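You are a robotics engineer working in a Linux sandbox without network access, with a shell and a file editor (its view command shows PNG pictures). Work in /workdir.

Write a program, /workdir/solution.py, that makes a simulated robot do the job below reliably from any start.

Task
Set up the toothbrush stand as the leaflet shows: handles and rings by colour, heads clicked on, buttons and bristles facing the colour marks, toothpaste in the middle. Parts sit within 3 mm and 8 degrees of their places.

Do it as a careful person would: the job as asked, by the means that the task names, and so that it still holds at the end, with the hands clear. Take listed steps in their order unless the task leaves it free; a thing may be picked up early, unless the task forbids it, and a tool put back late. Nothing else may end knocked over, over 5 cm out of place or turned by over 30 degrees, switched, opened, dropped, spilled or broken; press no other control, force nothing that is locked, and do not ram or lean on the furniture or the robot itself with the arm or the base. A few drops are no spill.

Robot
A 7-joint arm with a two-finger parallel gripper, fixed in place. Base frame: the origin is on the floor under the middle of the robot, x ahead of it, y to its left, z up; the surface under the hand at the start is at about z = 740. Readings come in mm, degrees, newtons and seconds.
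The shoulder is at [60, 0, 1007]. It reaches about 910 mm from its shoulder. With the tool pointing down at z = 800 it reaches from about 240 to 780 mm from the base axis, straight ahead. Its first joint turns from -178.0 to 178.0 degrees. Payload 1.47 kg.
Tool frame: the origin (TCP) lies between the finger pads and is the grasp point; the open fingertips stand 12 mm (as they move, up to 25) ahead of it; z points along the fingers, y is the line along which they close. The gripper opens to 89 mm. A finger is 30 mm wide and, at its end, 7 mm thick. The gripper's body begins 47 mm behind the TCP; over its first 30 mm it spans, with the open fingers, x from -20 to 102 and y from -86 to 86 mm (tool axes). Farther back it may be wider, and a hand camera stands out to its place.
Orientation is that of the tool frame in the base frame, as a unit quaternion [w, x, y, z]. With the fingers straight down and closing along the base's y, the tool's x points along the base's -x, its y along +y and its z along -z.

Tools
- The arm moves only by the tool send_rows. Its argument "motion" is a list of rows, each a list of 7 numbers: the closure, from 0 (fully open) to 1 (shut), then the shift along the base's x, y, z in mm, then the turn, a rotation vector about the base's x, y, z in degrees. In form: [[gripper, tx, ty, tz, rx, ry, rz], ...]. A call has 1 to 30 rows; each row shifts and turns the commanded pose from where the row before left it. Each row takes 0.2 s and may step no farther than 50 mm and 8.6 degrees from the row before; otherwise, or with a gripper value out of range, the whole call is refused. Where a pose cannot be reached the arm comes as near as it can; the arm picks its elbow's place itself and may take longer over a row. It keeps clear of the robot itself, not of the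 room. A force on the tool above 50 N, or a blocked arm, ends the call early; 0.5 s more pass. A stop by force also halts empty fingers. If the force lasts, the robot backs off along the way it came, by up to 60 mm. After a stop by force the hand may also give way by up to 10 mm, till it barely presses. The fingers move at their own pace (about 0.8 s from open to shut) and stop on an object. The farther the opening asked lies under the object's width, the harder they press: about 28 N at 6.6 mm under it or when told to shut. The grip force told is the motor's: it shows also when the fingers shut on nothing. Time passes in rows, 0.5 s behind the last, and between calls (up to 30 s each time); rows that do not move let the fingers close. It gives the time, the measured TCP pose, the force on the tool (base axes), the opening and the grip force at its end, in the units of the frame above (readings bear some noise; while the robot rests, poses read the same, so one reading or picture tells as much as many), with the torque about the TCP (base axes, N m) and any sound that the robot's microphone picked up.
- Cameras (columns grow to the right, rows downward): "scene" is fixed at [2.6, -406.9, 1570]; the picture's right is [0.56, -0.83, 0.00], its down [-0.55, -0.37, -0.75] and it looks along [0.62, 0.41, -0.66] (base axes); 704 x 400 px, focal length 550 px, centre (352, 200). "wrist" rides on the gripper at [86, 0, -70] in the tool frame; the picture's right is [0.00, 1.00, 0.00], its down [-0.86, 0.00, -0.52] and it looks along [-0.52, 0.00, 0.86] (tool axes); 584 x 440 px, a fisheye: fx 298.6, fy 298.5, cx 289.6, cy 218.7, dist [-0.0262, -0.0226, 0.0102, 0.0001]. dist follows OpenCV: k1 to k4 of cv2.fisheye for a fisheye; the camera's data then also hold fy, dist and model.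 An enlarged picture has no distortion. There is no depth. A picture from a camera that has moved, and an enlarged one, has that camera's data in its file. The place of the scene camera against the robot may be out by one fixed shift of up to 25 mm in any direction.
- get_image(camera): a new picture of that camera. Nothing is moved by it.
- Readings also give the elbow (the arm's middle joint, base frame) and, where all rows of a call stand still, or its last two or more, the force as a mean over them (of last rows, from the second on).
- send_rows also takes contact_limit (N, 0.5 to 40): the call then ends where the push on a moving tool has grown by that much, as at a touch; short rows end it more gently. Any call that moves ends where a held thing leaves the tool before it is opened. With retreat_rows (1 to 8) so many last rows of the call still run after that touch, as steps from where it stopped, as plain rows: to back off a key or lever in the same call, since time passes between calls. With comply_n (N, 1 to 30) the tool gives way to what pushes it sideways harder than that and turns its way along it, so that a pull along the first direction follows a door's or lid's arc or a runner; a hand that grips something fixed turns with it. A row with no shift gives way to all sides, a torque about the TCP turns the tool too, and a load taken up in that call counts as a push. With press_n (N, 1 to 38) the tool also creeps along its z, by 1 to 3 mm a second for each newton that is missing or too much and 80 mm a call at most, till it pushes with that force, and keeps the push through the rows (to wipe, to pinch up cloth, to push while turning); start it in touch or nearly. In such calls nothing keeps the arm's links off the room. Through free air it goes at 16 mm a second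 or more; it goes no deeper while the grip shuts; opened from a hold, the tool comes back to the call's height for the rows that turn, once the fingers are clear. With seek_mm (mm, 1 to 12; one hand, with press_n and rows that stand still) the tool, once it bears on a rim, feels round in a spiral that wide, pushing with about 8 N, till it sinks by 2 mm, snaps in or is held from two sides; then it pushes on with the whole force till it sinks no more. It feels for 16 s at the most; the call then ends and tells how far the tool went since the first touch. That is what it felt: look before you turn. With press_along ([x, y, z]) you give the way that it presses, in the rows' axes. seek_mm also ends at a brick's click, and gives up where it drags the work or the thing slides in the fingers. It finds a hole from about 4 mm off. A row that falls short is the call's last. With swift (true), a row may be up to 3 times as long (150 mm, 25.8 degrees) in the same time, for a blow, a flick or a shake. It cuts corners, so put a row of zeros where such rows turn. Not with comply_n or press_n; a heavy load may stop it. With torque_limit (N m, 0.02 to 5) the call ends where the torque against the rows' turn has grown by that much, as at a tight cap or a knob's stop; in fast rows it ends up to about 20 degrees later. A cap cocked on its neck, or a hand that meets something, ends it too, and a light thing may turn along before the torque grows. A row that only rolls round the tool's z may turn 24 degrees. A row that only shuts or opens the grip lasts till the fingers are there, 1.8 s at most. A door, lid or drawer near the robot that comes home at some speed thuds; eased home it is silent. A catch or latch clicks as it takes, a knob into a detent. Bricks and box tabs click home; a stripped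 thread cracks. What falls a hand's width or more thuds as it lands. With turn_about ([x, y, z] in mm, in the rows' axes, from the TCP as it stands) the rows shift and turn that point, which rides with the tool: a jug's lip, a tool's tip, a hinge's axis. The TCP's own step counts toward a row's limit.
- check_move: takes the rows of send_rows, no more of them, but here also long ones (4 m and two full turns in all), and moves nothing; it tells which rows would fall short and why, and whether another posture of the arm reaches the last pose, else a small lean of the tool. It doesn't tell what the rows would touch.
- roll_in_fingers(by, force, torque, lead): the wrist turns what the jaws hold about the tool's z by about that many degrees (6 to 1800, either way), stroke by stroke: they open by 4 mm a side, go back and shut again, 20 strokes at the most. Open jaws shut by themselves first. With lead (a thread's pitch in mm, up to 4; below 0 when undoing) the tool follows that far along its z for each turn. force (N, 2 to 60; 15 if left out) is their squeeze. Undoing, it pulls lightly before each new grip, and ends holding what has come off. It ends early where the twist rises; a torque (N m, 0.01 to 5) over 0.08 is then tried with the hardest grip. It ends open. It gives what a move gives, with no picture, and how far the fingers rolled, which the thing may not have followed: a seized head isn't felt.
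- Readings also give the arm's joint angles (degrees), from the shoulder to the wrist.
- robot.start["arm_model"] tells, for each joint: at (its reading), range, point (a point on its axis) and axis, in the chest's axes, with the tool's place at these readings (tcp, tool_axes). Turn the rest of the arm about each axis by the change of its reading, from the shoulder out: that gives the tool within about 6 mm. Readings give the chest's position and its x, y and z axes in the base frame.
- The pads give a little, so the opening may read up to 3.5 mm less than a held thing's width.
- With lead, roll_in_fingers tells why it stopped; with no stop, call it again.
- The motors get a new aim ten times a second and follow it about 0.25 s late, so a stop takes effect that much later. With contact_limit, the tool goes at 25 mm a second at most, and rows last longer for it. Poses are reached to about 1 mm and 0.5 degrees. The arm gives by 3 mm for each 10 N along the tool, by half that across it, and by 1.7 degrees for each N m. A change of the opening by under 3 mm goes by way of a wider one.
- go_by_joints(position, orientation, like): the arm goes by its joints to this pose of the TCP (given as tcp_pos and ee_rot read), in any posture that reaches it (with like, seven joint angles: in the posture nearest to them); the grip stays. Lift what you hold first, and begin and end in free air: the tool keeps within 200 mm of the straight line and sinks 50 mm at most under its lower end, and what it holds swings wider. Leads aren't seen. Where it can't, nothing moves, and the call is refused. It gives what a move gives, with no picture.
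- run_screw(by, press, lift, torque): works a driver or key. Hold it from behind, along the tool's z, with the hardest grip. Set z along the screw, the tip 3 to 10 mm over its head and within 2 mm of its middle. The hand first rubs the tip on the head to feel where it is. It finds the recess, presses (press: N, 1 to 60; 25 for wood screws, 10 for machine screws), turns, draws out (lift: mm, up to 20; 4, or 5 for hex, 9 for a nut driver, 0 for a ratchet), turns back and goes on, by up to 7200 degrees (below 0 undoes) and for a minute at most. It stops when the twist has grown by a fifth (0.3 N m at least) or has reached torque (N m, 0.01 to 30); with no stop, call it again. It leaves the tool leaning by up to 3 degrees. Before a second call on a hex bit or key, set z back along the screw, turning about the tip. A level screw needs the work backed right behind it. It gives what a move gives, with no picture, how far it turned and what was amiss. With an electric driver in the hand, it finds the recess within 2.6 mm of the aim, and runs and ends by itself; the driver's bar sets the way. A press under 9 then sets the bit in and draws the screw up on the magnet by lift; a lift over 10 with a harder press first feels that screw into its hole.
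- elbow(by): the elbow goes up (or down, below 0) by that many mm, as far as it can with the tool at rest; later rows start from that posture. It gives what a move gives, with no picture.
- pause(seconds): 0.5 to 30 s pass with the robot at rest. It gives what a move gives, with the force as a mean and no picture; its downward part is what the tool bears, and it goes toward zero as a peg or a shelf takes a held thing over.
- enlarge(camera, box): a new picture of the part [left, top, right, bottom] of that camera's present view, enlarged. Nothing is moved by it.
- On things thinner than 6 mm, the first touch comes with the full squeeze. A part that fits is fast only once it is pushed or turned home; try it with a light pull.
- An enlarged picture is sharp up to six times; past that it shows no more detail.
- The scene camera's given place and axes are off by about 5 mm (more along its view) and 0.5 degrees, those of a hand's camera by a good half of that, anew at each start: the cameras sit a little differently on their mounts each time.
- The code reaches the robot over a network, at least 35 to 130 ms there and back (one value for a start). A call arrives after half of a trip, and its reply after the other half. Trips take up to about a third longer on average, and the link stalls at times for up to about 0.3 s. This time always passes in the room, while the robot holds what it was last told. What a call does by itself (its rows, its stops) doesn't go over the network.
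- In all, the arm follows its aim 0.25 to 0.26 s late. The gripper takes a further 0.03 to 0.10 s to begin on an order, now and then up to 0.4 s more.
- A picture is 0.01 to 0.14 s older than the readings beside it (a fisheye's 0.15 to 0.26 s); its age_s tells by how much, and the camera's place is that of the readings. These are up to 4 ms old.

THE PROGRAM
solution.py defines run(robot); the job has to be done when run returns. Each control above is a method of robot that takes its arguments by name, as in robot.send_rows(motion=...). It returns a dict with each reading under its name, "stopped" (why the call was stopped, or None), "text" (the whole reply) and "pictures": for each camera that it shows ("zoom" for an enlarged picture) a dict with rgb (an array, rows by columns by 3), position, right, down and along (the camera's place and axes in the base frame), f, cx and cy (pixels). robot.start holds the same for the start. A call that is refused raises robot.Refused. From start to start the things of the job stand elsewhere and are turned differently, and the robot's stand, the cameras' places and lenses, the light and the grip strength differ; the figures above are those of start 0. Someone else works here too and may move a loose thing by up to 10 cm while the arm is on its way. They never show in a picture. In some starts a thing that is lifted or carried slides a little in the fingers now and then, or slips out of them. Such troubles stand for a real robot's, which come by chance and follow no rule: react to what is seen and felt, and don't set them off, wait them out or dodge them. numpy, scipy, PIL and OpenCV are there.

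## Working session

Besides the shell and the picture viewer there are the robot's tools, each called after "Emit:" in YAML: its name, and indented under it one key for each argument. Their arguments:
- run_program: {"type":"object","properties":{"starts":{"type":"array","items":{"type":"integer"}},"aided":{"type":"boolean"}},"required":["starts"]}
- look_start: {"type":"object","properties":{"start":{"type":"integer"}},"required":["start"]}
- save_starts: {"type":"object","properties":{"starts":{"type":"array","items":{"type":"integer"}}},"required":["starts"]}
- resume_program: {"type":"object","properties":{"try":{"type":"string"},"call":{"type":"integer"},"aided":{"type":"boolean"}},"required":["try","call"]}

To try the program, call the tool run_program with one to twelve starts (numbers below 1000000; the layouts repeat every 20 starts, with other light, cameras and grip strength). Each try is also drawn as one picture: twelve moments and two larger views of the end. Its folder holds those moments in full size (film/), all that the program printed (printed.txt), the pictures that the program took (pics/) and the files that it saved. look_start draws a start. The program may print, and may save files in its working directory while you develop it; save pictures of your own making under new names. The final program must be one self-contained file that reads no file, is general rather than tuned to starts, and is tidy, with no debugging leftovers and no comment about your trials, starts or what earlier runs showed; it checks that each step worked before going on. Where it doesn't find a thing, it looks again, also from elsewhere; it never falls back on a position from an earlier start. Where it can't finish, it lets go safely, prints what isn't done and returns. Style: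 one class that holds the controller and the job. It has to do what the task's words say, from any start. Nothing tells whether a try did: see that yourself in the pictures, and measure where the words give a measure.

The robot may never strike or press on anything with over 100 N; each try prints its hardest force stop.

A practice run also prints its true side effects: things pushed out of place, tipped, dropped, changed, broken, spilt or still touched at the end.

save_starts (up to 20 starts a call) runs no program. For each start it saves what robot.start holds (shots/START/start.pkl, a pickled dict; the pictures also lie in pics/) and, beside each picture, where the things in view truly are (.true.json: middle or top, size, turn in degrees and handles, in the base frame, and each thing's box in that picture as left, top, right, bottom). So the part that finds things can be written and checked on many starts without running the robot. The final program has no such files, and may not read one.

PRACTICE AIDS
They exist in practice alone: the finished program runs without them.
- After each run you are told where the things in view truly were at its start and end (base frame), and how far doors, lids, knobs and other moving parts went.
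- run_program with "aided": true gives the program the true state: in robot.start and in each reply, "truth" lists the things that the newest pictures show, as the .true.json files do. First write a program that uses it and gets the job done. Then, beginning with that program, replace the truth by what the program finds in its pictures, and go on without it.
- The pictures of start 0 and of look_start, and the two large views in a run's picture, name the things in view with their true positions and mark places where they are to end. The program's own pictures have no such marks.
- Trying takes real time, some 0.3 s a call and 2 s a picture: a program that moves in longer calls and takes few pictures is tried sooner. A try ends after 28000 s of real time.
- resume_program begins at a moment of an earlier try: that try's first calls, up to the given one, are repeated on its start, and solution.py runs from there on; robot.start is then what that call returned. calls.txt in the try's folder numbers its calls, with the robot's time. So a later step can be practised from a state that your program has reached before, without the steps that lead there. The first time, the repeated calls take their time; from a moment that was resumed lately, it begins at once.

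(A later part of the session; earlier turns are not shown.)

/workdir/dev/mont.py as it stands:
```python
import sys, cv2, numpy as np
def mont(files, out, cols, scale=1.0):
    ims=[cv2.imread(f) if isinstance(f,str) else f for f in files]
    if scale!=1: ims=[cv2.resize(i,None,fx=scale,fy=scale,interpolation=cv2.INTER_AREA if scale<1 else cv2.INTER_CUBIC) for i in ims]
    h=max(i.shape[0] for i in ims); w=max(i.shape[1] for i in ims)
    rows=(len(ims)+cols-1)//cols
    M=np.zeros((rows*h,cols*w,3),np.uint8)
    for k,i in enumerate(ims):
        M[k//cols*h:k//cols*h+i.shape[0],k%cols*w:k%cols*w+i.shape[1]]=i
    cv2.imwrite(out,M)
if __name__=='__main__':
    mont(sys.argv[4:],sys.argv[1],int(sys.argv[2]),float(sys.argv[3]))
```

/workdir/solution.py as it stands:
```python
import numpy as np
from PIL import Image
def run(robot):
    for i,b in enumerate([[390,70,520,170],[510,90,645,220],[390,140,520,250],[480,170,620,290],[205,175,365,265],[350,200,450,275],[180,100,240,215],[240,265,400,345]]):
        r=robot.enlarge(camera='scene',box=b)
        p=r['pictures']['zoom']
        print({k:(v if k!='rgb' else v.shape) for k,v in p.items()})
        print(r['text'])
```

View /workdir/view/a.png

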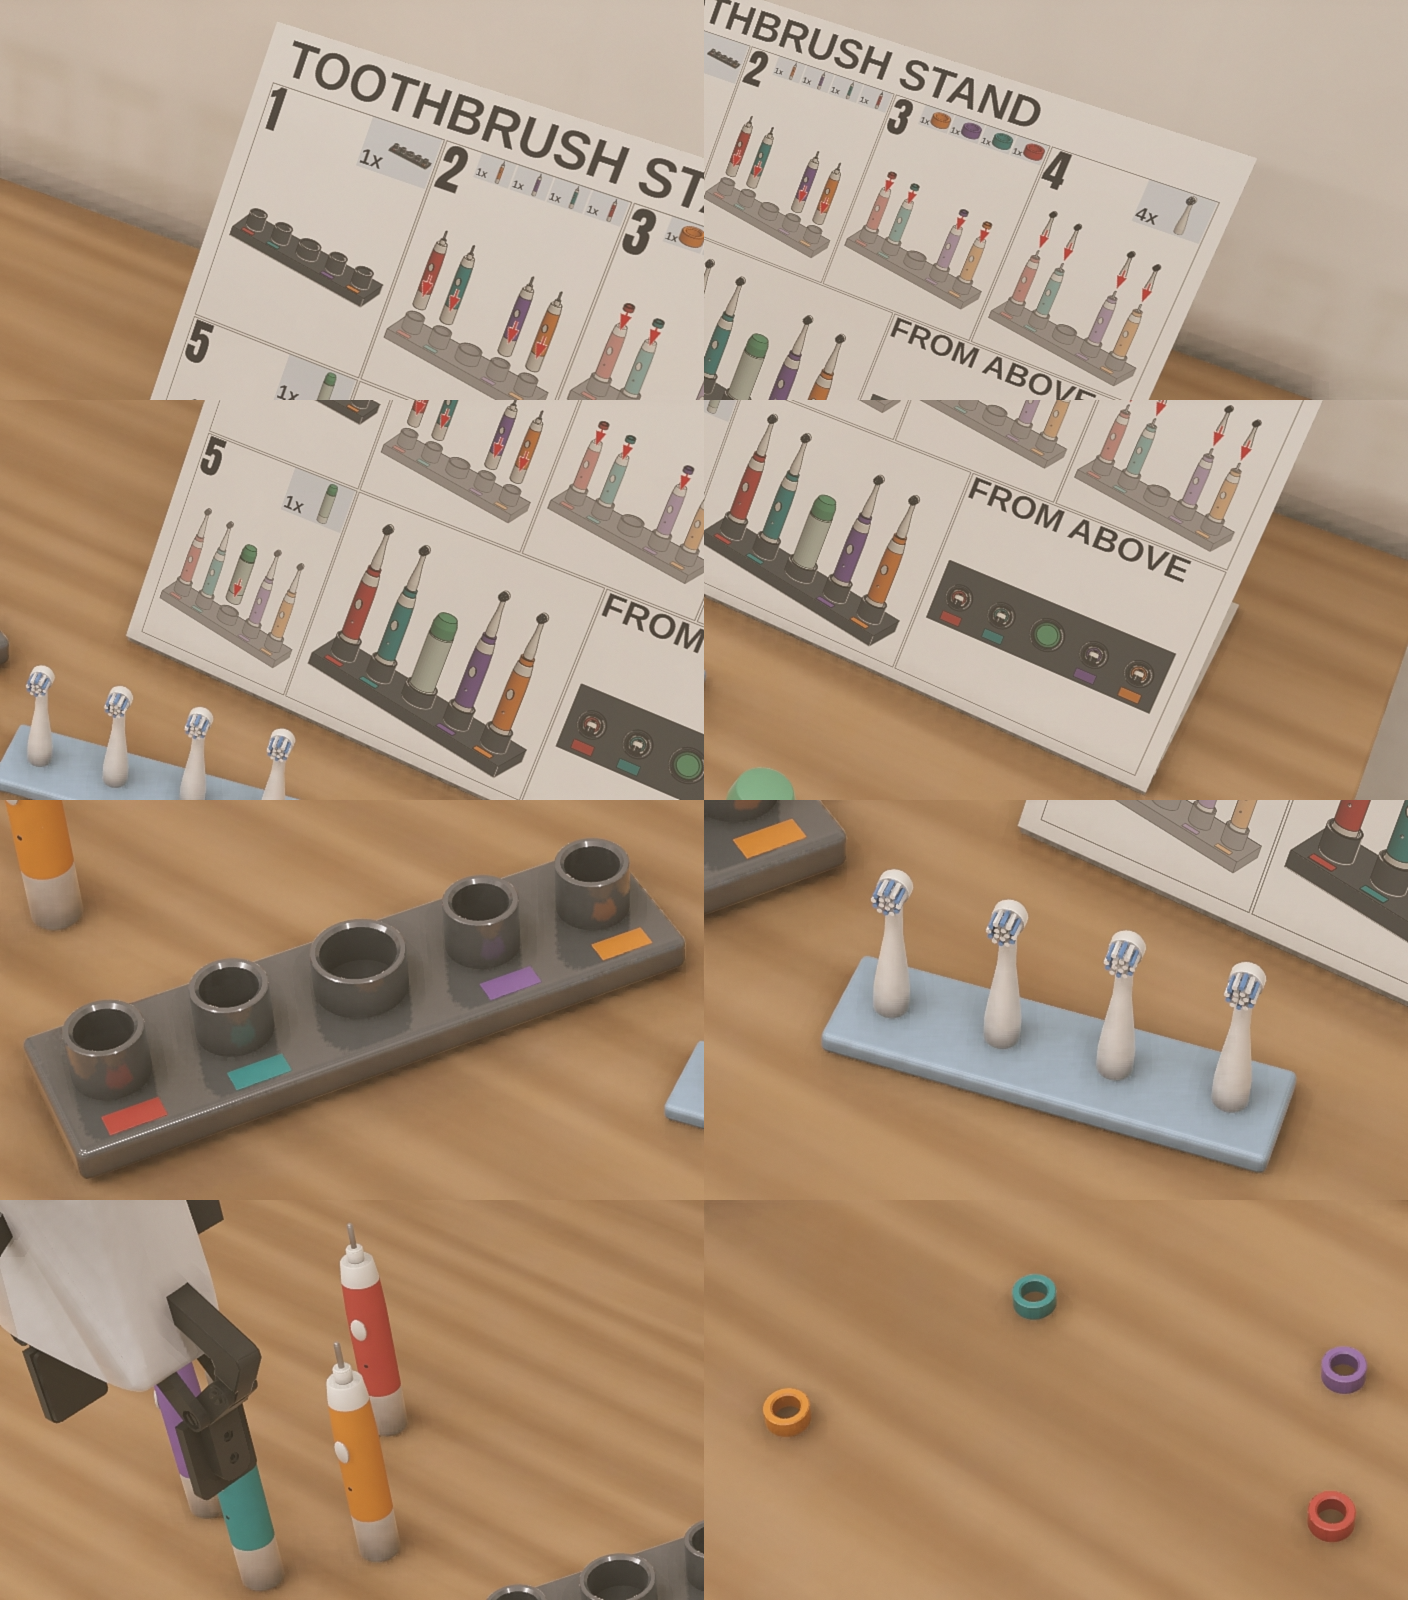

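View /workdir/runs/002_start0/film.png

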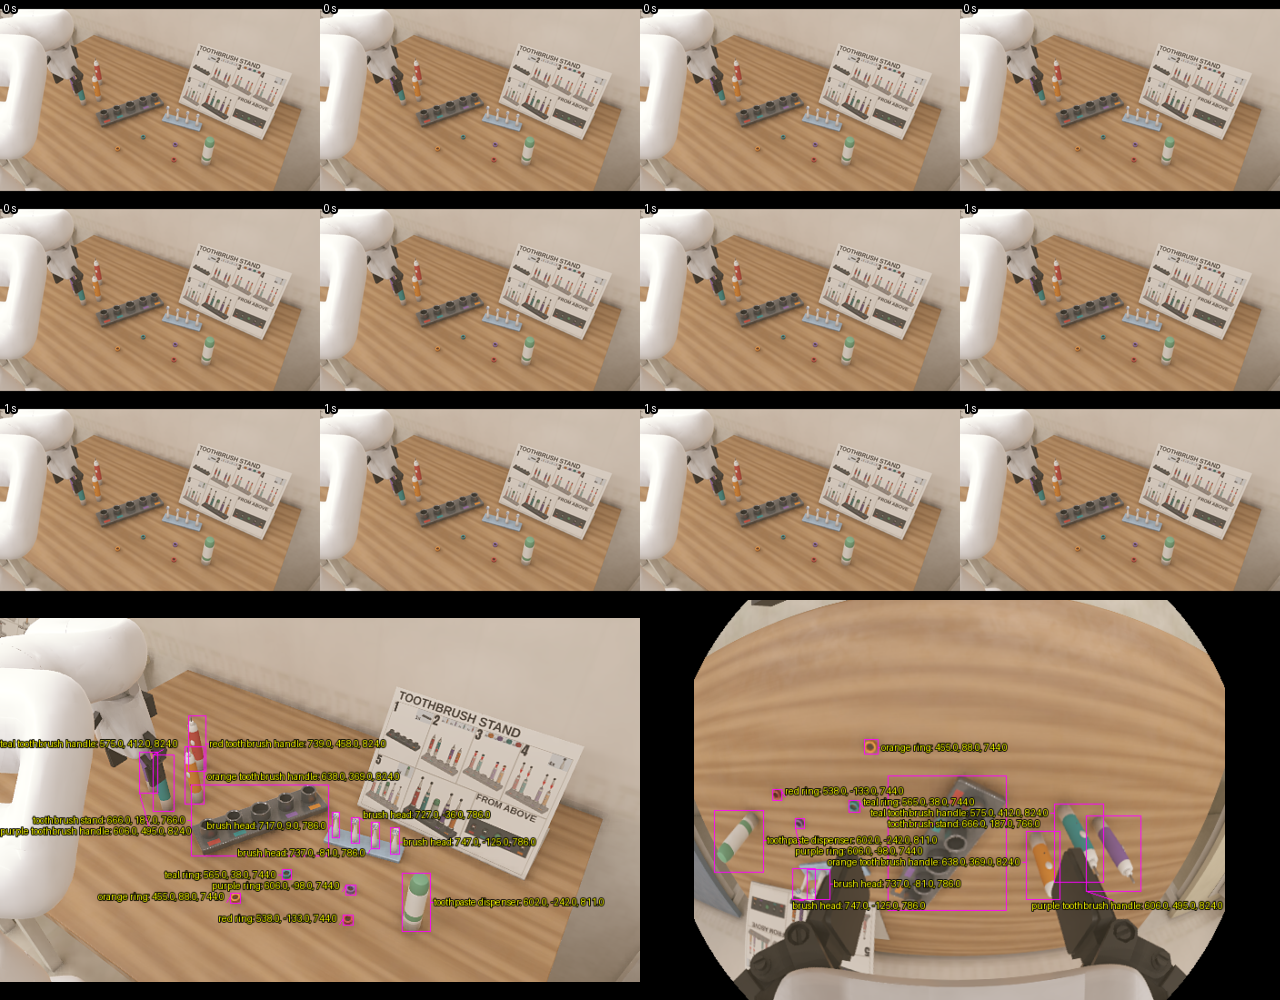

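```bash
cd /workdir; cat > dev/lib0.py <<'E'
import numpy as np, pickle, time, cv2
from scipy.spatial.transform import Rotation as Rot
def qR(q): return Rot.from_quat([q[1],q[2],q[3],q[0]]).as_matrix()
def Rq(R):
    q=Rot.from_matrix(R).as_quat(); return [q[3],q[0],q[1],q[2]]
def Rz(a): return Rot.from_euler('z',a,degrees=True).as_matrix()
def Ry(a): return Rot.from_euler('y',a,degrees=True).as_matrix()
def tool(az,lean): return Rz(az)@Ry(-lean)@np.diag([1.,-1,-1])
class B:
    def __init__(s,robot):
        s.r=robot; s.last=robot.start; s.g=0.; s.log=[]; s.sync()
    def sync(s):
        s.p=np.array(s.last['tcp_pos']); s.R=qR(s.last['ee_rot'])
    def rows(s,p,R,step=45,turn=8):
        d=np.array(p)-s.p; w=Rot.from_matrix(R@s.R.T).as_rotvec(degrees=True)
        n=int(max(1,np.ceil(np.linalg.norm(d)/step),np.ceil(np.linalg.norm(w)/turn)))
        return [[s.g,*(d/n),*(w/n)] for _ in range(n)]
    def go(s,p=None,R=None,step=45,turn=8,v=True,**k):
        p=s.p if p is None else np.array(p,float); R=s.R if R is None else R
        rows=[[float(x) for x in r] for r in s.rows(p,R,step,turn)]
        t=time.time()
        for i in range(0,len(rows),30):
            s.last=s.r.send_rows(motion=rows[i:i+30],**k)
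            if s.last['stopped']: break
        s.p=p; s.R=R
        L=s.last
        if v: print('go',np.round(p,1),'err',np.round(np.array(L['tcp_pos'])-p,2),np.round(Rot.from_matrix(qR(L['ee_rot'])@R.T).as_rotvec(degrees=True),2),'F',L['force'],'T',L['wrist_torque'],'op',L['opening'],L['grasp_force'],'q',L['joint angles'],'t',L['clock'],'real %.1f'%(time.time()-t),L['stopped'],L.get('sound'))
        if L['stopped']: print(L['text']); s.sync()
        return L
    def grip(s,w):
        s.g=float(np.clip(1-w/89.,0,1)); s.last=s.r.send_rows(motion=[[s.g,0,0,0,0,0,0]])
        print('grip',w,s.last['opening'],s.last['grasp_force'],s.last['force'],s.last['tcp_pos'],s.last['clock'])
    def keep(s,r,cam,tag):
        p=dict(r['pictures'][cam]); p['tag']=tag; p['tcp']=s.last['tcp_pos']; p['rot']=s.last['ee_rot']; p['q']=s.last['joint angles']; p['opening']=s.last['opening']; p['truth']=r.get('truth')
        s.log.append(p); return p
    def shot(s,cam='wrist',tag=''):
        p=s.keep(s.r.get_image(camera=cam),cam,tag); setattr(s,cam,p); return p
    def zoom(s,P,size,cam='wrist',tag=''):
        if cam=='wrist':
            R=qR(s.last['ee_rot']); c=np.array(s.last['tcp_pos'])+R@[86,0,-70]; A=np.array([[0,1,0],[-.856,0,-.517],[-.517,0,.856]])@R.T
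            v=A@(np.array(P)-c); th=np.arctan2(np.hypot(v[0],v[1]),v[2]); u=np.array([289.6,218.7])+298.6*th*(1-.0262*th**2-.0226*th**4+.0102*th**6)*v[:2]/np.hypot(v[0],v[1])
            h=max(36.7,298.6*size/2/np.linalg.norm(v)); w=h*584/440; W,H=584,440
        else:
            p=s.r.start['pictures']['scene']; v=np.array([p['right'],p['down'],p['along']])@(np.array(P)-p['position']); u=np.array([p['cx'],p['cy']])+p['f']*v[:2]/v[2]
            h=max(33.3,p['f']*size/2/v[2]); w=h*704/400; W,H=704,400
        u=np.clip(u,[w,h],[W-w,H-h])
        box=[float(u[0]-w),float(u[1]-h),float(u[0]+w),float(u[1]+h)]
        p=s.keep(s.r.enlarge(camera=cam,box=box),'zoom',tag); p['box']=box; p['cam']=cam
        return p
    def save(s,name='log.pkl'): pickle.dump(s.log,open(name,'wb'))
E
cat dev/lib0.py > solution.py; cat >> solution.py <<'E'
def run(robot):
    b=B(robot)
    print(robot.start.get('truth'))
    b.go([420,150,1120])
    print(b.last.keys(), b.last['text'], b.last['pictures'].keys())
    print(robot.check_move(motion=[[0,0,0,0,0,0,170]]))
    print(robot.check_move(motion=[[0,0,0,0,0,0,-170]]))
    b.go(R=tool(90,0)); b.go([500,0,1000],tool(0,0))
    b.shot(tag='home'); b.shot('scene')
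    for az in (-30,60):
        b.go([500,0,1000],tool(az,0))
        for w in (89,30):
            b.grip(w)
            b.zoom([500,0,1080],260,'scene')
    b.zoom([500,0,1200],400,'scene')
    b.grip(89)
    b.go([560,150,1050],tool(15,45)); b.shot(tag='a')
    b.zoom([666,187,780],250,tag='stand')
    b.go([640,187,1000],tool(15,45)); b.shot(tag='a')
    p=b.zoom([666,187,780],100,tag='stand')
    print({k:v for k,v in p.items() if k not in('rgb',)})
    p=b.zoom([553,250,780],80,tag='stand')
    print({k:v for k,v in p.items() if k not in('rgb','truth')})
    b.shot('scene')
    for i in range(3):
        r=robot.pause(seconds=.5); print(r['tcp_pos'],r['ee_rot'],r['force'],r['wrist_torque'])
    print(robot.check_move(motion=[[0,400,0,0,0,0,0]]))
    for i in range(4): b.go(b.p+[0.3,0,0])
    b.save()
E
```

```text
(no output)
```

Emit:
run_program:
  starts: [0]
  aided: true

```text
start 0: the program ran to its end; ended at 31 s after 35 calls; force stops 0; side effects: none; picture: runs/003_start0/film.png
truly, at the start (base frame, mm): toothbrush stand middle [666.0, 187.0, 766.0], turned -29.0 degrees; toothpaste dispenser middle [602.0, -242.0, 811.0], turned 50.0 degrees; red toothbrush handle middle [739.0, 458.0, 824.0], turned -73.0 degrees; red ring middle [538.0, -133.0, 744.0], turned 160.0 degrees; teal toothbrush handle middle [575.0, 412.0, 824.0], turned -91.0 degrees; teal ring middle [565.0, 38.0, 744.0], turned 109.0 degrees; purple toothbrush handle middle [606.0, 495.0, 824.0], turned -146.0 degrees; purple ring middle [606.0, -98.0, 744.0], turned 86.0 degrees; orange toothbrush handle middle [638.0, 369.0, 824.0], turned -89.0 degrees; orange ring middle [455.0, 88.0, 744.0], turned 97.0 degrees; brush head middle [717.0, 9.0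, 786.0], turned -78.0 degrees; brush head middle [727.0, -36.0, 786.0], turned -78.0 degrees; brush head middle [737.0, -81.0, 786.0], turned -78.0 degrees; brush head middle [747.0, -125.0, 786.0], turned -78.0 degrees
truly, at the end (base frame, mm): toothbrush stand middle [666.0, 187.0, 766.0], turned -29.0 degrees; toothpaste dispenser middle [602.0, -242.0, 811.0], turned 50.0 degrees; red toothbrush handle middle [739.0, 458.0, 824.0], turned -73.0 degrees; red ring middle [538.0, -133.0, 744.0], turned 160.0 degrees; teal toothbrush handle middle [575.0, 412.0, 824.0], turned -91.0 degrees; teal ring middle [565.0, 38.0, 744.0], turned 109.0 degrees; purple toothbrush handle middle [606.0, 495.0, 824.0], turned -146.0 degrees; purple ring middle [606.0, -98.0, 744.0], turned 86.0 degrees; orange toothbrush handle middle [638.0, 369.0, 824.0], turned -89.0 degrees; orange ring middle [455.0, 88.0, 744.0], turned 97.0 degrees; brush head middle [717.0, 9.0, 786.0], turned -78.0 degrees; brush head middle [727.0, -36.0, 786.0], turned -78.0 degrees; brush head middle [737.0, -81.0, 786.0], turned -78.0 degrees; brush head middle [747.0, -125.0, 786.0], turned -78.0 degrees; brush head rack middle [734.0, -58.0, 751.0], turned -78.0 degrees
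]}, {'name': 'red ring', 'centre': [538.0, -133.0, 744.0], 'size': [20.0, 20.0, 9.0], 'yaw': 160.0, 'tilt': 0, 'foot_top_z': [740.0, 749.0]}, {'name': 'teal toothbrush handle', 'centre': [575.0, 412.0, 824.0], 'size': [27.0, 27.0, 168.0], 'yaw': -91.0, 'tilt': 0, 'foot_top_z': [740.0, 907.0]}, {'name': 'teal ring', 'centre': [565.0, 38.0, 744.0], 'size': [20.0, 20.0, 9.0], 'yaw': 109.0, 'tilt': 0, 'foot_top_z': [740.0, 749.0]}, {'name': 'purple toothbrush handle', 'centre': [606.0, 495.0, 824.0], 'size': [27.0, 27.0, 168.0], 'yaw': -146.0, 'tilt': 0, 'foot_top_z': [740.0, 907.0]}, {'name': 'purple ring', 'centre': [606.0, -98.0, 744.0], 'size': [20.0, 20.0, 9.0], 'yaw': 86.0, 'tilt': 0, 'foot_top_z': [740.0, 749.0]}, {'name': 'orange toothbrush handle', 'centre': [638.0, 369.0, 824.0], 'size': [27.0, 27.0, 168.0], 'yaw': -89.0, 'tilt': 0, 'foot_top_z': [740.0, 907.0]}, {'name': 'orange ring', 'centre': [455.0, 88.0, 744.0], 'size': [20.0, 20.0, 9.0], 'yaw': 97.0, 'tilt': 0, 'foot_top_z': [740.0, 749.0]}, {'name': 'brush head', 'centre': [717.0, 9.0, 786.0], 'size': [14.0, 18.0, 72.0], 'yaw': -78.0, 'tilt': 0, 'foot_top_z': [750.0, 822.0]}, {'name': 'brush head', 'centre': [727.0, -36.0, 786.0], 'size': [14.0, 18.0, 72.0], 'yaw': -78.0, 'tilt': 0, 'foot_top_z': [750.0, 822.0]}, {'name': 'brush head', 'centre': [737.0, -81.0, 786.0], 'size': [14.0, 18.0, 72.0], 'yaw': -78.0, 'tilt': 0, 'foot_top_z': [750.0, 822.0]}, {'name': 'brush head', 'centre': [747.0, -125.0, 786.0], 'size': [14.0, 18.0, 72.0], 'yaw': -78.0, 'tilt': 0, 'foot_top_z': [750.0, 822.0]}, {'name': 'brush head rack', 'centre': [734.0, -58.0, 751.0], 'size': [180.0, 50.0, 22.0], 'yaw': -78.0, 'tilt': 0, 'foot_top_z': [740.0, 762.0]}], 'pictures': {}}
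go [ 640.3  187.  1000. ] err [-0.4  1.7 -0.5] [-0.05 -0.18 -0.11] F [-0.3, -0.1, -1.0] T [0.03, -0.01, -0.01] op 88.6 0.0 q [8.0, 4.9, 7.9, 126.9, -22.3, 3.4, 22.4] t 28.4 real 0.4 None None
go [ 640.6  187.  1000. ] err [-0.2  1.1 -0.5] [-0.05 -0.18 -0.11] F [0.4, 0.0, 0.3] T [0.02, -0.01, 0.01] op 88.6 0.1 q [7.8, 5.0, 8.0, 126.8, -21.9, 3.4, 22.0] t 29.3 real 0.4 None None
go [ 640.9  187.  1000. ] err [-0.4  0.9 -0.5] [-0.05 -0.18 -0.11] F [0.6, -0.2, -0.8] T [0.03, 0.0, -0.03] op 88.6 0.2 q [7.8, 5.0, 8.0, 126.8, -21.9, 3.4, 22.0] t 30.1 real 0.5 None None
go [ 641.2  187.  1000. ] err [-0.7  0.9 -0.5] [-0.05 -0.18 -0.11] F [0.1, 0.1, -0.4] T [-0.03, 0.0, -0.03] op 88.6 0.0 q [7.8, 5.0, 8.0, 126.8, -21.9, 3.4, 22.0] t 30.9 real 0.4 None None
```

```bash
cd /workdir; cut -c1-420 runs/003_start0/printed.txt; ls runs/003_start0 runs/003_start0/pics | grep -v json| tr '\n' ' '; python3 dev/mont.py view/a.png 3 0.9 $(ls runs/003_start0/pics/*.png | tail -n +3)
```

```text
[{'name': 'toothbrush stand', 'centre': [666.0, 187.0, 766.0], 'size': [320.0, 90.0, 52.0], 'yaw': -29.0, 'tilt': 0, 'foot_top_z': [740.0, 792.0]}, {'name': 'toothpaste dispenser', 'centre': [602.0, -242.0, 811.0], 'size': [36.0, 36.0, 142.0], 'yaw': 50.0, 'tilt': 0, 'foot_top_z': [740.0, 882.0]}, {'name': 'red toothbrush handle', 'centre': [739.0, 458.0, 824.0], 'size': [27.0, 27.0, 168.0], 'yaw': -73.0, 'tilt': 0, 
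go [ 420.  150. 1120.] err [ 1.1  1.8 -0.6] [ 0.23 -0.11  0.11] F [0.0, -0.4, -0.5] T [0.02, 0.04, -0.01] op 89.0 0.2 q [48.5, -17.4, -21.0, 108.3, -6.0, 87.8, -151.5] t 1.2 real 0.6 None None
dict_keys(['stopped', 'text', 'clock', 'tcp_pos', 'ee_rot', 'force', 'wrist_torque', 'opening', 'grasp_force', 'joint angles', 'elbow', "joints allow a turn about the tool's z of", 'chest position', 'chest axes', 'truth', 'pictures']) clock: 1.2
tcp_pos: [421.1, 151.8, 1119.4]
ee_rot: [0.001, -0.001, 1.0, 0.002]
force: [0.0, -0.4, -0.5]
wrist_torque: [0.02, 0.04, -0.01]
opening: 89.0
grasp_force: 0.2
joint angles: [48.5, -17.4, -21.0, 108.3, -6.0, 87.8, -151.5]
elbow: [45.3, -41.7, 1300.1]
joints allow a turn about the tool's z of: [340.0, -30.0]
chest position: [-0.0, -0.0, 1006.9]
chest axes: [[1.0, 0.0, 0.0], [0.0, 1.0, 0.0], [0.0, 0.0, 1.0]] dict_keys([])
{'stopped': None, 'text': "would fall short: row 1 (row 1: the arm would meet the robot's body; short by 0.0 mm and 83.0 degrees; another posture of the arm reaches the last pose)", 'would fall short': "row 1 (row 1: the arm would meet the robot's body; short by 0.0 mm and 83.0 degrees; another posture of the arm reaches the last pose)", 'truth': [{'name': 'toothbrush stand', 'centre': [666.0, 187.0, 766.0], 'size': 
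{'stopped': None, 'text': 'every row is in reach', 'every row is in reach': '', 'truth': [{'name': 'toothbrush stand', 'centre': [666.0, 187.0, 766.0], 'size': [320.0, 90.0, 52.0], 'yaw': -29.0, 'tilt': 0, 'foot_top_z': [740.0, 792.0]}, {'name': 'toothpaste dispenser', 'centre': [602.0, -242.0, 811.0], 'size': [36.0, 36.0, 142.0], 'yaw': 50.0, 'tilt': 0, 'foot_top_z': [740.0, 882.0]}, {'name': 'red toothbrush handle'
go [ 420.  150. 1120.] err [ 0.9 -1.   0.6] [-0.08  0.08 -0.32] F [-0.5, -0.3, 0.6] T [0.02, 0.03, -0.03] op 89.0 0.0 q [35.0, -16.4, -10.2, 108.3, -3.0, 87.9, -64.5] t 4.5 real 1.1 None None
go [ 500.    0. 1000.] err [-1.8 -1.6  0.1] [ 0.23  0.   -0.11] F [-0.1, -0.8, 0.4] T [0.02, 0.0, 0.0] op 89.0 0.0 q [16.1, -7.4, -15.6, 119.3, -1.9, 67.9, 1.5] t 7.6 real 1.1 None None
go [ 500.    0. 1000.] err [-0.2 -1.5 -0.4] [ 0.19 -0.17 -0.02] F [-0.8, -0.2, 0.1] T [0.01, 0.01, -0.03] op 89.0 0.1 q [14.0, -7.1, -13.6, 119.2, -1.7, 67.6, 31.2] t 9.3 real 0.6 None None
grip 89 89.0 0.0 [0.4, 0.7, -0.4] [499.7, -1.0, 999.5] 10.1
grip 30 30.3 0.0 [0.2, 0.5, 0.3] [499.7, -1.1, 999.5] 11.7
go [ 500.    0. 1000.] err [-0.1  0.4 -0.1] [0.1  0.06 0.  ] F [-0.1, -0.4, -0.6] T [-0.01, 0.01, -0.03] op 30.3 0.0 q [18.0, -7.1, -17.2, 119.0, -2.1, 67.9, -58.3] t 14.9 real 1.1 None None
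grip 89 88.8 0.0 [-0.3, 0.4, -0.3] [499.9, 0.1, 1000.0] 16.4
grip 30 29.9 0.0 [-0.4, 0.3, 0.8] [499.9, 0.1, 1000.0] 18.0
grip 89 88.6 0.0 [-0.2, 0.8, 0.6] [499.9, 0.1, 1000.0] 19.7
go [ 560.  150. 1050.] err [-1.4  0.5  0.4] [-0.02 -0.06 -0.21] F [-0.2, 0.4, 0.0] T [0.0, 0.05, 0.04] op 88.6 0.0 q [13.2, -16.5, 3.4, 141.3, -3.8, 10.2, 5.6] t 22.0 real 0.8 None None
go [ 640.  187. 1000.] err [ 0.2  1.3 -0.1] [-0.13 -0.08 -0.26] F [0.6, -0.1, -0.6] T [0.0, 0.03, -0.01] op 88.6 0.1 q [7.9, 4.9, 7.9, 126.8, -22.2, 3.5, 22.3] t 23.5 real 0.5 None None
{'position': array([ 650.2,  192.1, 1109.7]), 'right': array([ 0.2557, -0.9668,  0.001 ]), 'down': array([-0.9382, -0.2483, -0.2408]), 'along': array([ 0.2331,  0.0605, -0.9705]), 'f': 1366.0, 'cx': 258.6, 'cy': -0.8, 'age_s': 0.226, 'tag': 'stand', 'tcp': [640.2, 188.3, 999.9], 'rot': [-0.048, 0.916, 0.119, 0.38], 'q': [7.9, 4.9, 7.9, 126.8, -22.2, 3.5, 22.3], 'opening': 88.6, 'truth': [{'name': 'toothbrush stand', 
{'position': array([ 650.2,  192.1, 1109.7]), 'right': array([ 2.558e-01, -9.667e-01,  9.000e-04]), 'down': array([-0.9381, -0.2484, -0.241 ]), 'along': array([ 0.2333,  0.0607, -0.9705]), 'f': 1376.2, 'cx': 702.0, 'cy': -463.5, 'age_s': 0.243, 'tag': 'stand', 'tcp': [640.2, 188.3, 999.9], 'rot': [-0.048, 0.916, 0.119, 0.38], 'q': [7.9, 4.9, 7.9, 126.8, -22.2, 3.5, 22.3], 'opening': 88.6, 'box': [167.68938056758188, 
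[639.9, 188.8, 999.5] [-0.049, 0.916, 0.12, 0.381] [0.3, 0.5, 2.2] [0.05, 0.01, 0.03]
[639.9, 188.7, 999.5] [-0.049, 0.916, 0.12, 0.381] [0.4, -0.3, 0.1] [0.01, 0.0, 0.0]
[639.9, 188.7, 999.5] [-0.049, 0.916, 0.12, 0.381] [0.7, -0.2, 0.6] [-0.01, 0.0, 0.0]
{'stopped': None, 'text': 'would fall short: row 1 (row 1: the arm is stretched; short by 134.0 mm and 0.0 degrees; no clear posture reaches the last pose from here)', 'would fall short': 'row 1 (row 1: the arm is stretched; short by 134.0 mm and 0.0 degrees; no clear posture reaches the last pose from here)', 'truth': [{'name': 'toothbrush stand', 'centre': [666.0, 187.0, 766.0], 'size': [320.0, 90.0, 52.0], 'yaw': 
go [ 640.3  187.  1000. ] err [-0.4  1.7 -0.5] [-0.05 -0.18 -0.11] F [-0.3, -0.1, -1.0] T [0.03, -0.01, -0.01] op 88.6 0.0 q [8.0, 4.9, 7.9, 126.9, -22.3, 3.4, 22.4] t 28.4 real 0.4 None None
go [ 640.6  187.  1000. ] err [-0.2  1.1 -0.5] [-0.05 -0.18 -0.11] F [0.4, 0.0, 0.3] T [0.02, -0.01, 0.01] op 88.6 0.1 q [7.8, 5.0, 8.0, 126.8, -21.9, 3.4, 22.0] t 29.3 real 0.4 None None
go [ 640.9  187.  1000. ] err [-0.4  0.9 -0.5] [-0.05 -0.18 -0.11] F [0.6, -0.2, -0.8] T [0.03, 0.0, -0.03] op 88.6 0.2 q [7.8, 5.0, 8.0, 126.8, -21.9, 3.4, 22.0] t 30.1 real 0.5 None None
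go [ 641.2  187.  1000. ] err [-0.7  0.9 -0.5] [-0.05 -0.18 -0.11] F [0.1, 0.1, -0.4] T [-0.03, 0.0, -0.03] op 88.6 0.0 q [7.8, 5.0, 8.0, 126.8, -21.9, 3.4, 22.0] t 30.9 real 0.4 None None
runs/003_start0: calls.txt film film.png log.pkl pics printed.txt solution.py  runs/003_start0/pics: 000_scene.png 000_wrist.png 007_wrist.png 008_scene.png 011_zoom.png 013_zoom.png 017_zoom.png 019_zoom.png 020_zoom.png 024_wrist.png 025_zoom.png 027_wrist.png 028_zoom.png 029_zoom.png 030_scene.png 
```

View /workdir/view/a.png

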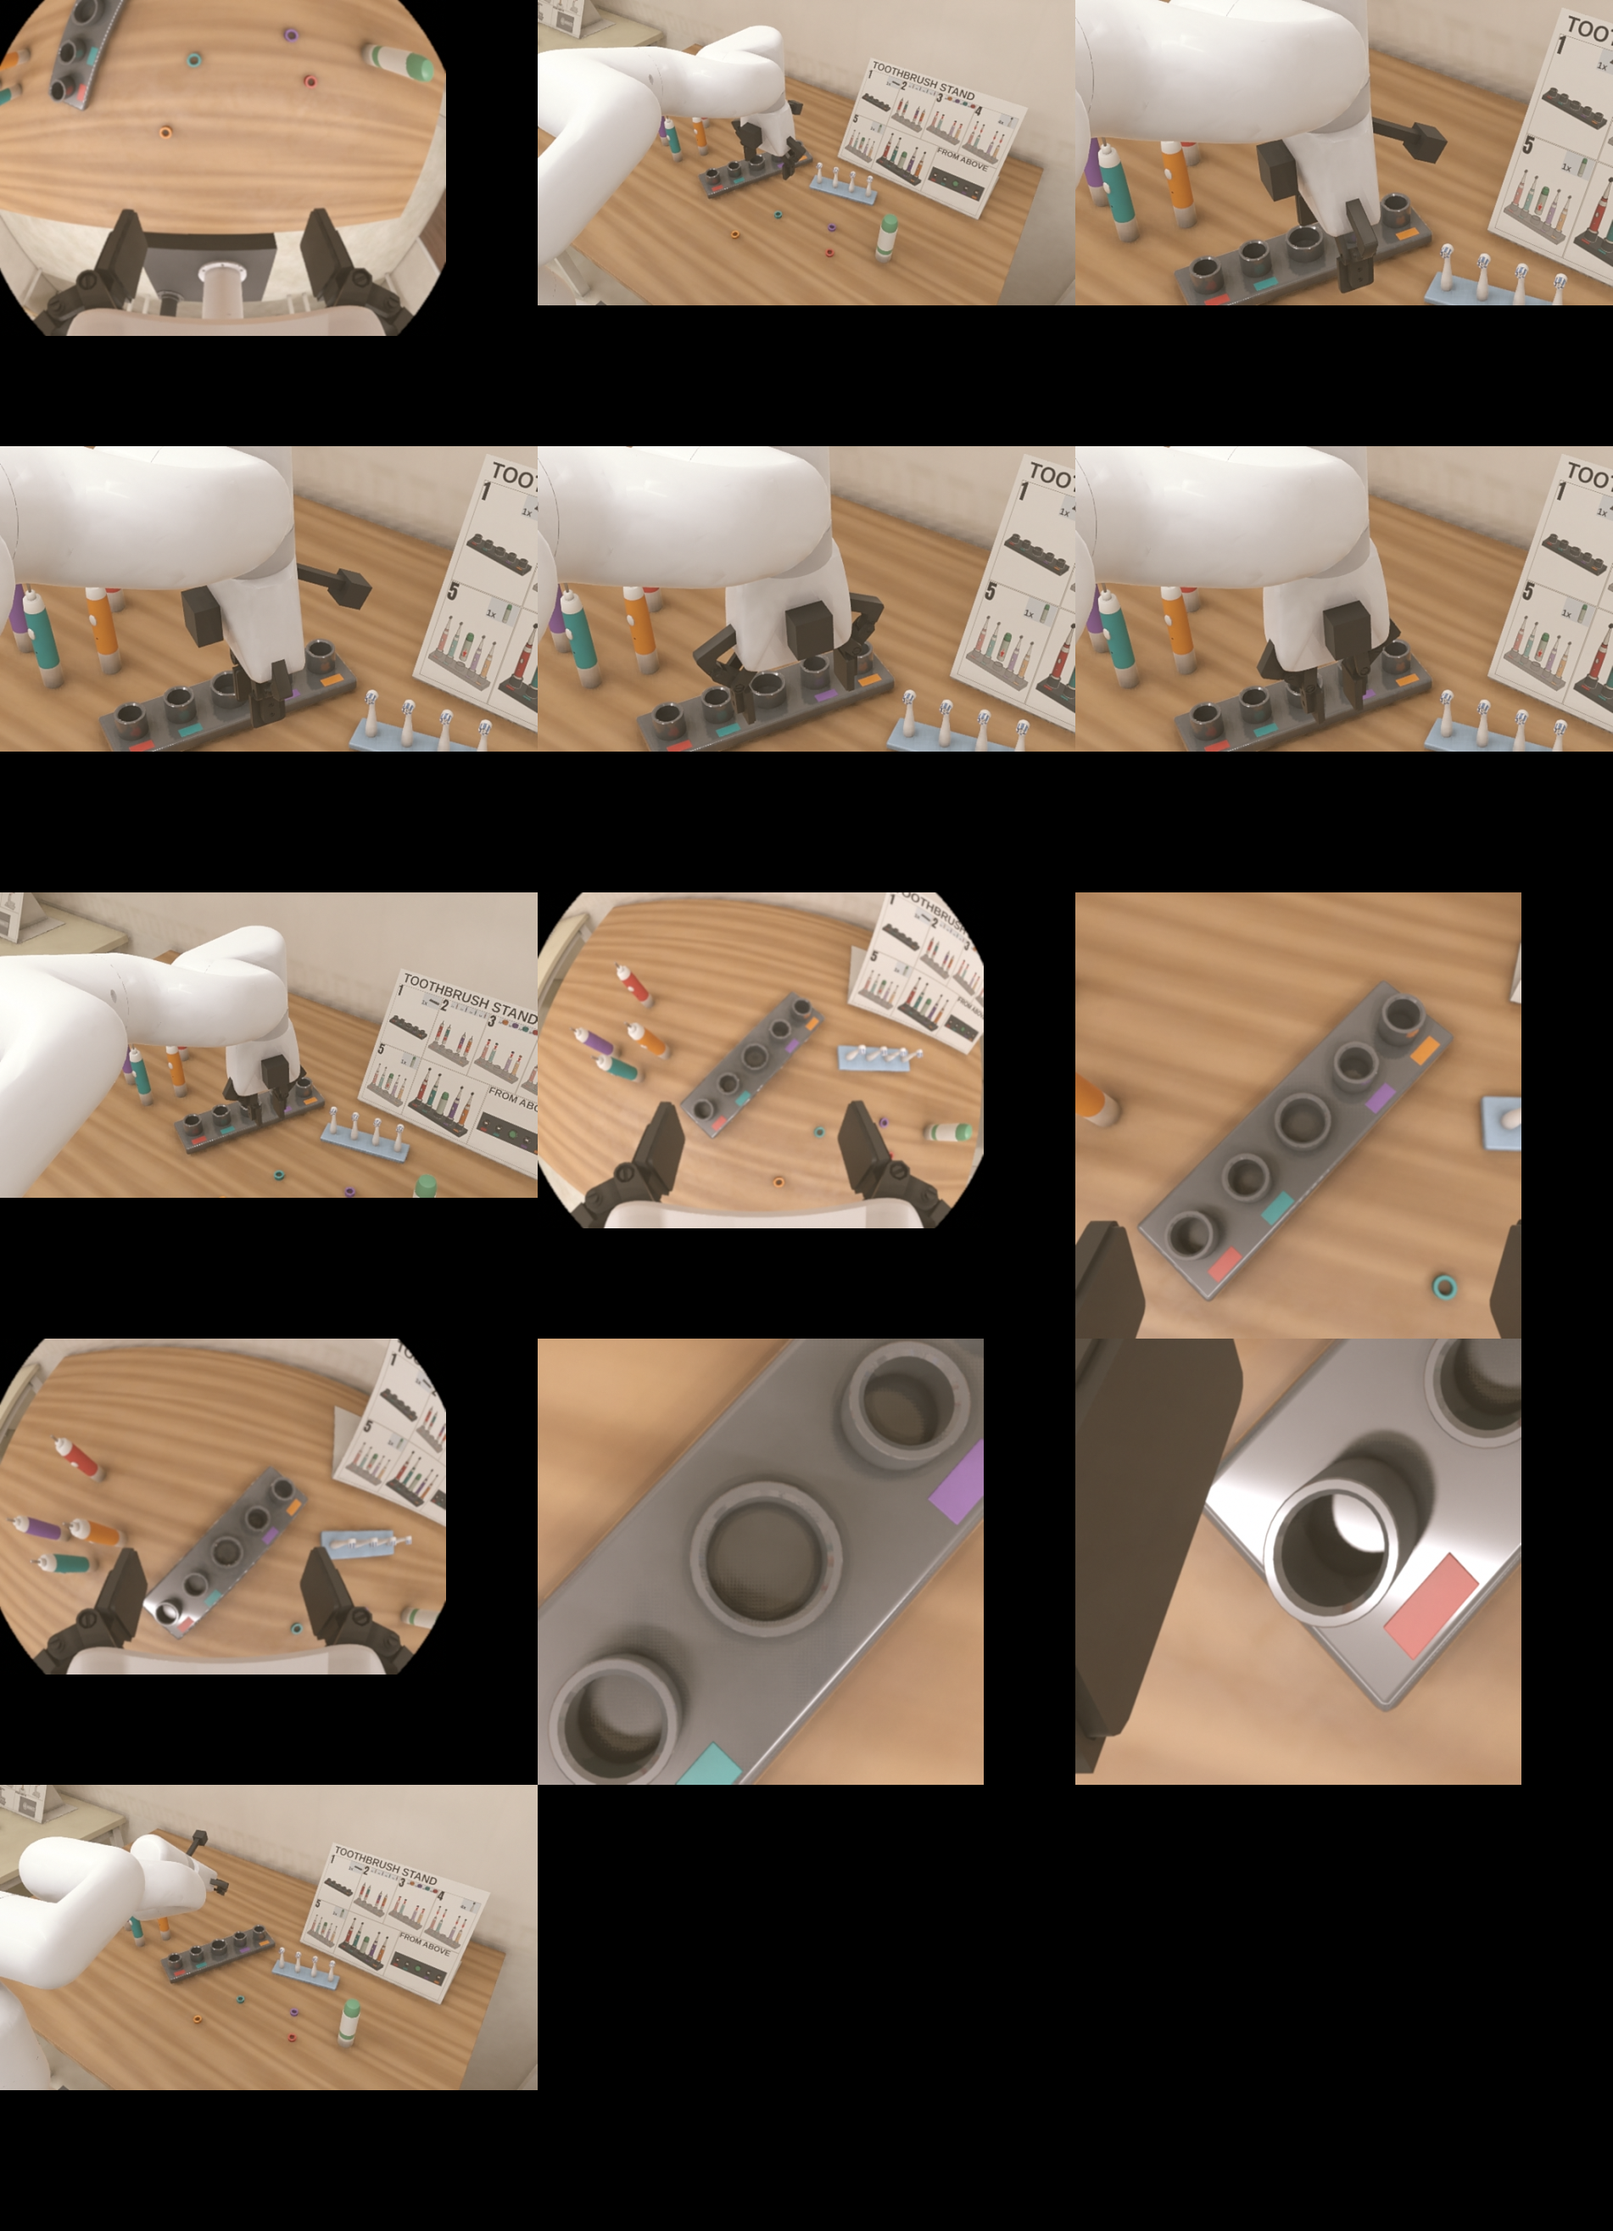

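```bash
cd /workdir; cat dev/lib0.py > solution.py; cat >> solution.py <<'E'
def camat(b,C,R):
    b.go(np.array(C)-R@[86,0,-70],R); b.last=b.r.pause(seconds=1.0)
def run(robot):
    b=B(robot)
    # side views, camera below
    def under(az,lean): return tool(az,lean)@Rz(180)
    b.go([400,250,1057],under(30,45))
    camat(b,[400,310,900],under(30,45))
    b.zoom([575,412,890],45,tag='handle'); b.zoom([575,412,850],70,tag='handle')
    camat(b,[400,310,830],under(30,45))
    b.zoom([575,412,770],70,tag='handle'); b.zoom([575,412,824],180,tag='handle')
    b.go(b.p+[0,0,150])
    camat(b,[540,-40,950],under(0,45))
    camat(b,[540,-40,830],under(0,45))
    b.zoom([727,-36,810],45,tag='head');b.zoom([727,-36,765],45,tag='head')
    b.go(b.p+[0,0,150])
    camat(b,[400,-160,950],under(-22,45))
    camat(b,[400,-160,850],under(-22,45))
    b.zoom([602,-242,811],160,tag='paste'); b.zoom([565,38,745],40,tag='ring'); b.zoom([538,-133,745],30,tag='ring')
    b.go(b.p+[0,0,200])
    b.go([450,0,1050],under(0,0))
    ring=np.array([565,38,749.]); 
    for az,lean,d in [(180,0,200),(135,0,260),(90,0,200),(45,0,260),(0,0,200),(-45,0,260),(-90,0,200),(-45,30,260),(0,45,200),(0,60,300),(45,45,260),(0,30,330),(0,30,170)]:
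        R=tool(az,lean)
        al=R@[-.4,0,.917]
        b.go(b.p*[1,1,0]+[0,0,1000],R,v=False)
        camat(b,ring-al*(d+30),R)
        b.zoom(ring,40,tag='cal0')
        b.zoom([606,-98,749],40,tag='cal1')
        b.zoom([455,88,749],40,tag='cal2')
    b.go(b.p*[1,1,0]+[0,0,1000],tool(0,45))
    camat(b,[727,-36,1000],tool(0,45)); b.zoom([727,-36,810],45,tag='headtop')
    b.go(b.p+[0,0,100]); camat(b,[575,412,1100],tool(30,45)); camat(b,[575,412,1060],tool(30,45)); b.zoom([575,412,890],45,tag='handletop')
    b.save()
E
```

```text
(no output)
```

Emit:
run_program:
  starts: [0]

```text
start 0: the program ran to its end; ended at 114 s after 114 calls; force stops 0; side effects: none; picture: runs/004_start0/film.png
truly, at the start (base frame, mm): toothbrush stand middle [666.0, 187.0, 766.0], turned -29.0 degrees; toothpaste dispenser middle [602.0, -242.0, 811.0], turned 50.0 degrees; red toothbrush handle middle [739.0, 458.0, 824.0], turned -73.0 degrees; red ring middle [538.0, -133.0, 744.0], turned 160.0 degrees; teal toothbrush handle middle [575.0, 412.0, 824.0], turned -91.0 degrees; teal ring middle [565.0, 38.0, 744.0], turned 109.0 degrees; purple toothbrush handle middle [606.0, 495.0, 824.0], turned -146.0 degrees; purple ring middle [606.0, -98.0, 744.0], turned 86.0 degrees; orange toothbrush handle middle [638.0, 369.0, 824.0], turned -89.0 degrees; orange ring middle [455.0, 88.0, 744.0], turned 97.0 degrees; brush head middle [717.0, 9.0, 786.0], turned -78.0 degrees; brush head middle [727.0, -36.0, 786.0], turned -78.0 degrees; brush head middle [737.0, -81.0, 786.0], turned -78.0 degrees; brush head middle [747.0, -125.0, 786.0], turned -78.0 degrees
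truly, at the end (base frame, mm): toothbrush stand middle [666.0, 187.0, 766.0], turned -29.0 degrees; toothpaste dispenser middle [602.0, -242.0, 811.0], turned 50.0 degrees; red toothbrush handle middle [739.0, 458.0, 824.0], turned -73.0 degrees; red ring middle [538.0, -133.0, 744.0], turned 160.0 degrees; teal toothbrush handle middle [575.0, 412.0, 824.0], turned -91.0 degrees; teal ring middle [565.0, 38.0, 744.0], turned 109.0 degrees; purple toothbrush handle middle [606.0, 495.0, 824.0], turned -146.0 degrees; purple ring middle [606.0, -98.0, 744.0], turned 86.0 degrees; orange toothbrush handle middle [638.0, 369.0, 824.0], turned -89.0 degrees; orange ring middle [455.0, 88.0, 744.0], turned 97.0 degrees; brush head middle [717.0, 9.0, 786.0], turned -78.0 degrees; brush head middle [727.0, -36.0, 786.0], turned -78.0 degrees; brush head middle [737.0, -81.0, 786.0], turned -78.0 degrees; brush head middle [747.0, -125.0, 786.0], turned -78.0 degrees
] [ 0.    0.   -0.03] F [-0.6, 1.1, 0.6] T [-0.06, 0.03, -0.02] op 89.0 0.1 q [-30.1, 14.2, 34.9, 105.6, -9.1, 62.9, 53.2] t 60.0 real 0.5 None None
go [565.   32.  889.9] err [0.6  0.6  0.29] [-0.08 -0.24  0.32] F [0.1, 0.1, -0.5] T [-0.01, 0.01, 0.01] op 89.0 0.1 q [-27.3, 13.7, 32.9, 115.7, -9.4, 52.9, 100.2] t 65.2 real 0.5 None None
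go [514.1  88.9 933.7] err [-2.1  -3.7  -2.68] [0.07 0.   0.22] F [0.1, -0.7, -0.6] T [0.02, 0.02, 0.04] op 89.0 0.1 q [-19.9, -8.4, 39.2, 136.4, -33.6, 41.4, 88.2] t 70.6 real 0.5 None None
go [469.6  38.  852.9] err [ 2.2  -1.2  -1.68] [ 0.19 -0.03  0.45] F [0.2, 0.1, -0.6] T [-0.02, -0.03, 0.0] op 89.0 0.0 q [-39.6, 2.4, 52.3, 169.8, 16.5, -37.1, -5.8] t 76.4 real 0.9 None None
go [386.6  38.  905.1] err [52.45 -3.3  61.16] [-0.1  -0.   -0.06] F [0.5, -0.7, -0.1] T [0.01, 0.06, -0.04] op 89.0 0.2 q [-21.0, -35.3, 24.0, 181.2, -15.3, -30.1, 24.6] t 81.0 real 0.5 None None
go [482.  -45.  908.8] err [55.17 -3.43 59.34] [0.1  0.19 0.39] F [0.1, 1.1, -0.5] T [0.01, 0.0, 0.02] op 89.0 0.1 q [69.5, -65.7, -80.5, 137.2, -43.9, 37.3, -32.0] t 86.4 real 0.7 None None
go [ 485.2   38.  1003.3] err [55.53 -1.4  59.83] [ 0.03  0.09 -0.11] F [-0.4, -0.4, 0.3] T [0.03, -0.02, 0.04] op 89.0 0.1 q [56.2, -29.2, -44.1, 130.9, -36.6, 45.2, 31.2] t 91.3 real 0.5 None None
go [503.1  38.  844.2] err [56.2  -6.   64.69] [-0.03  0.2   0.11] F [1.1, 0.8, -0.9] T [-0.01, 0.0, 0.01] op 89.0 0.1 q [65.2, -6.4, -64.2, 142.8, -28.8, 11.4, 26.4] t 95.8 real 0.6 None None
go [ 503.1   38.  1000. ] err [54.2 -2.9 61.3] [-0.04  0.08  0.11] F [1.2, 0.1, 0.7] T [-0.02, 0.06, -0.02] op 89.0 0.1 q [46.5, -28.2, -41.1, 139.7, -53.4, 23.8, 44.0] t 99.5 real 0.6 None None
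go [715.7 -36.  889.7] err [53.41  0.4  59.71] [0.17 0.08 0.19] F [-0.8, -0.4, -1.1] T [0.02, 0.04, -0.02] op 89.0 0.0 q [142.2, -33.2, -144.1, 101.1, -55.6, 10.3, 37.3] t 102.7 real 1.2 None None
go [715.7 -36.  989.7] err [50.71 -1.   62.71] [0.21 0.33 0.09] F [0.5, 0.8, -0.4] T [0.0, -0.02, -0.02] op 89.0 0.1 q [131.9, -27.7, -128.6, 97.5, -40.5, 22.8, 22.9] t 105.7 real 0.6 None None
go [565.2 406.3 989.7] err [56.   -0.54 60.71] [-0.27  0.18 -0.12] F [-0.7, -0.1, 0.2] T [0.02, 0.02, 0.09] op 89.0 0.2 q [165.6, -27.8, -120.8, 99.4, -58.7, 29.3, 45.6] t 108.5 real 1.1 None None
go [565.2 406.3 949.7] err [ 5.550e+01 -4.000e-02  6.031e+01] [-0.2   0.15  0.05] F [-1.1, 0.4, 0.2] T [0.04, 0.01, -0.01] op 89.0 0.2 q [165.3, -32.3, -120.7, 101.1, -69.4, 27.9, 53.3] t 111.8 real 0.6 None None
```

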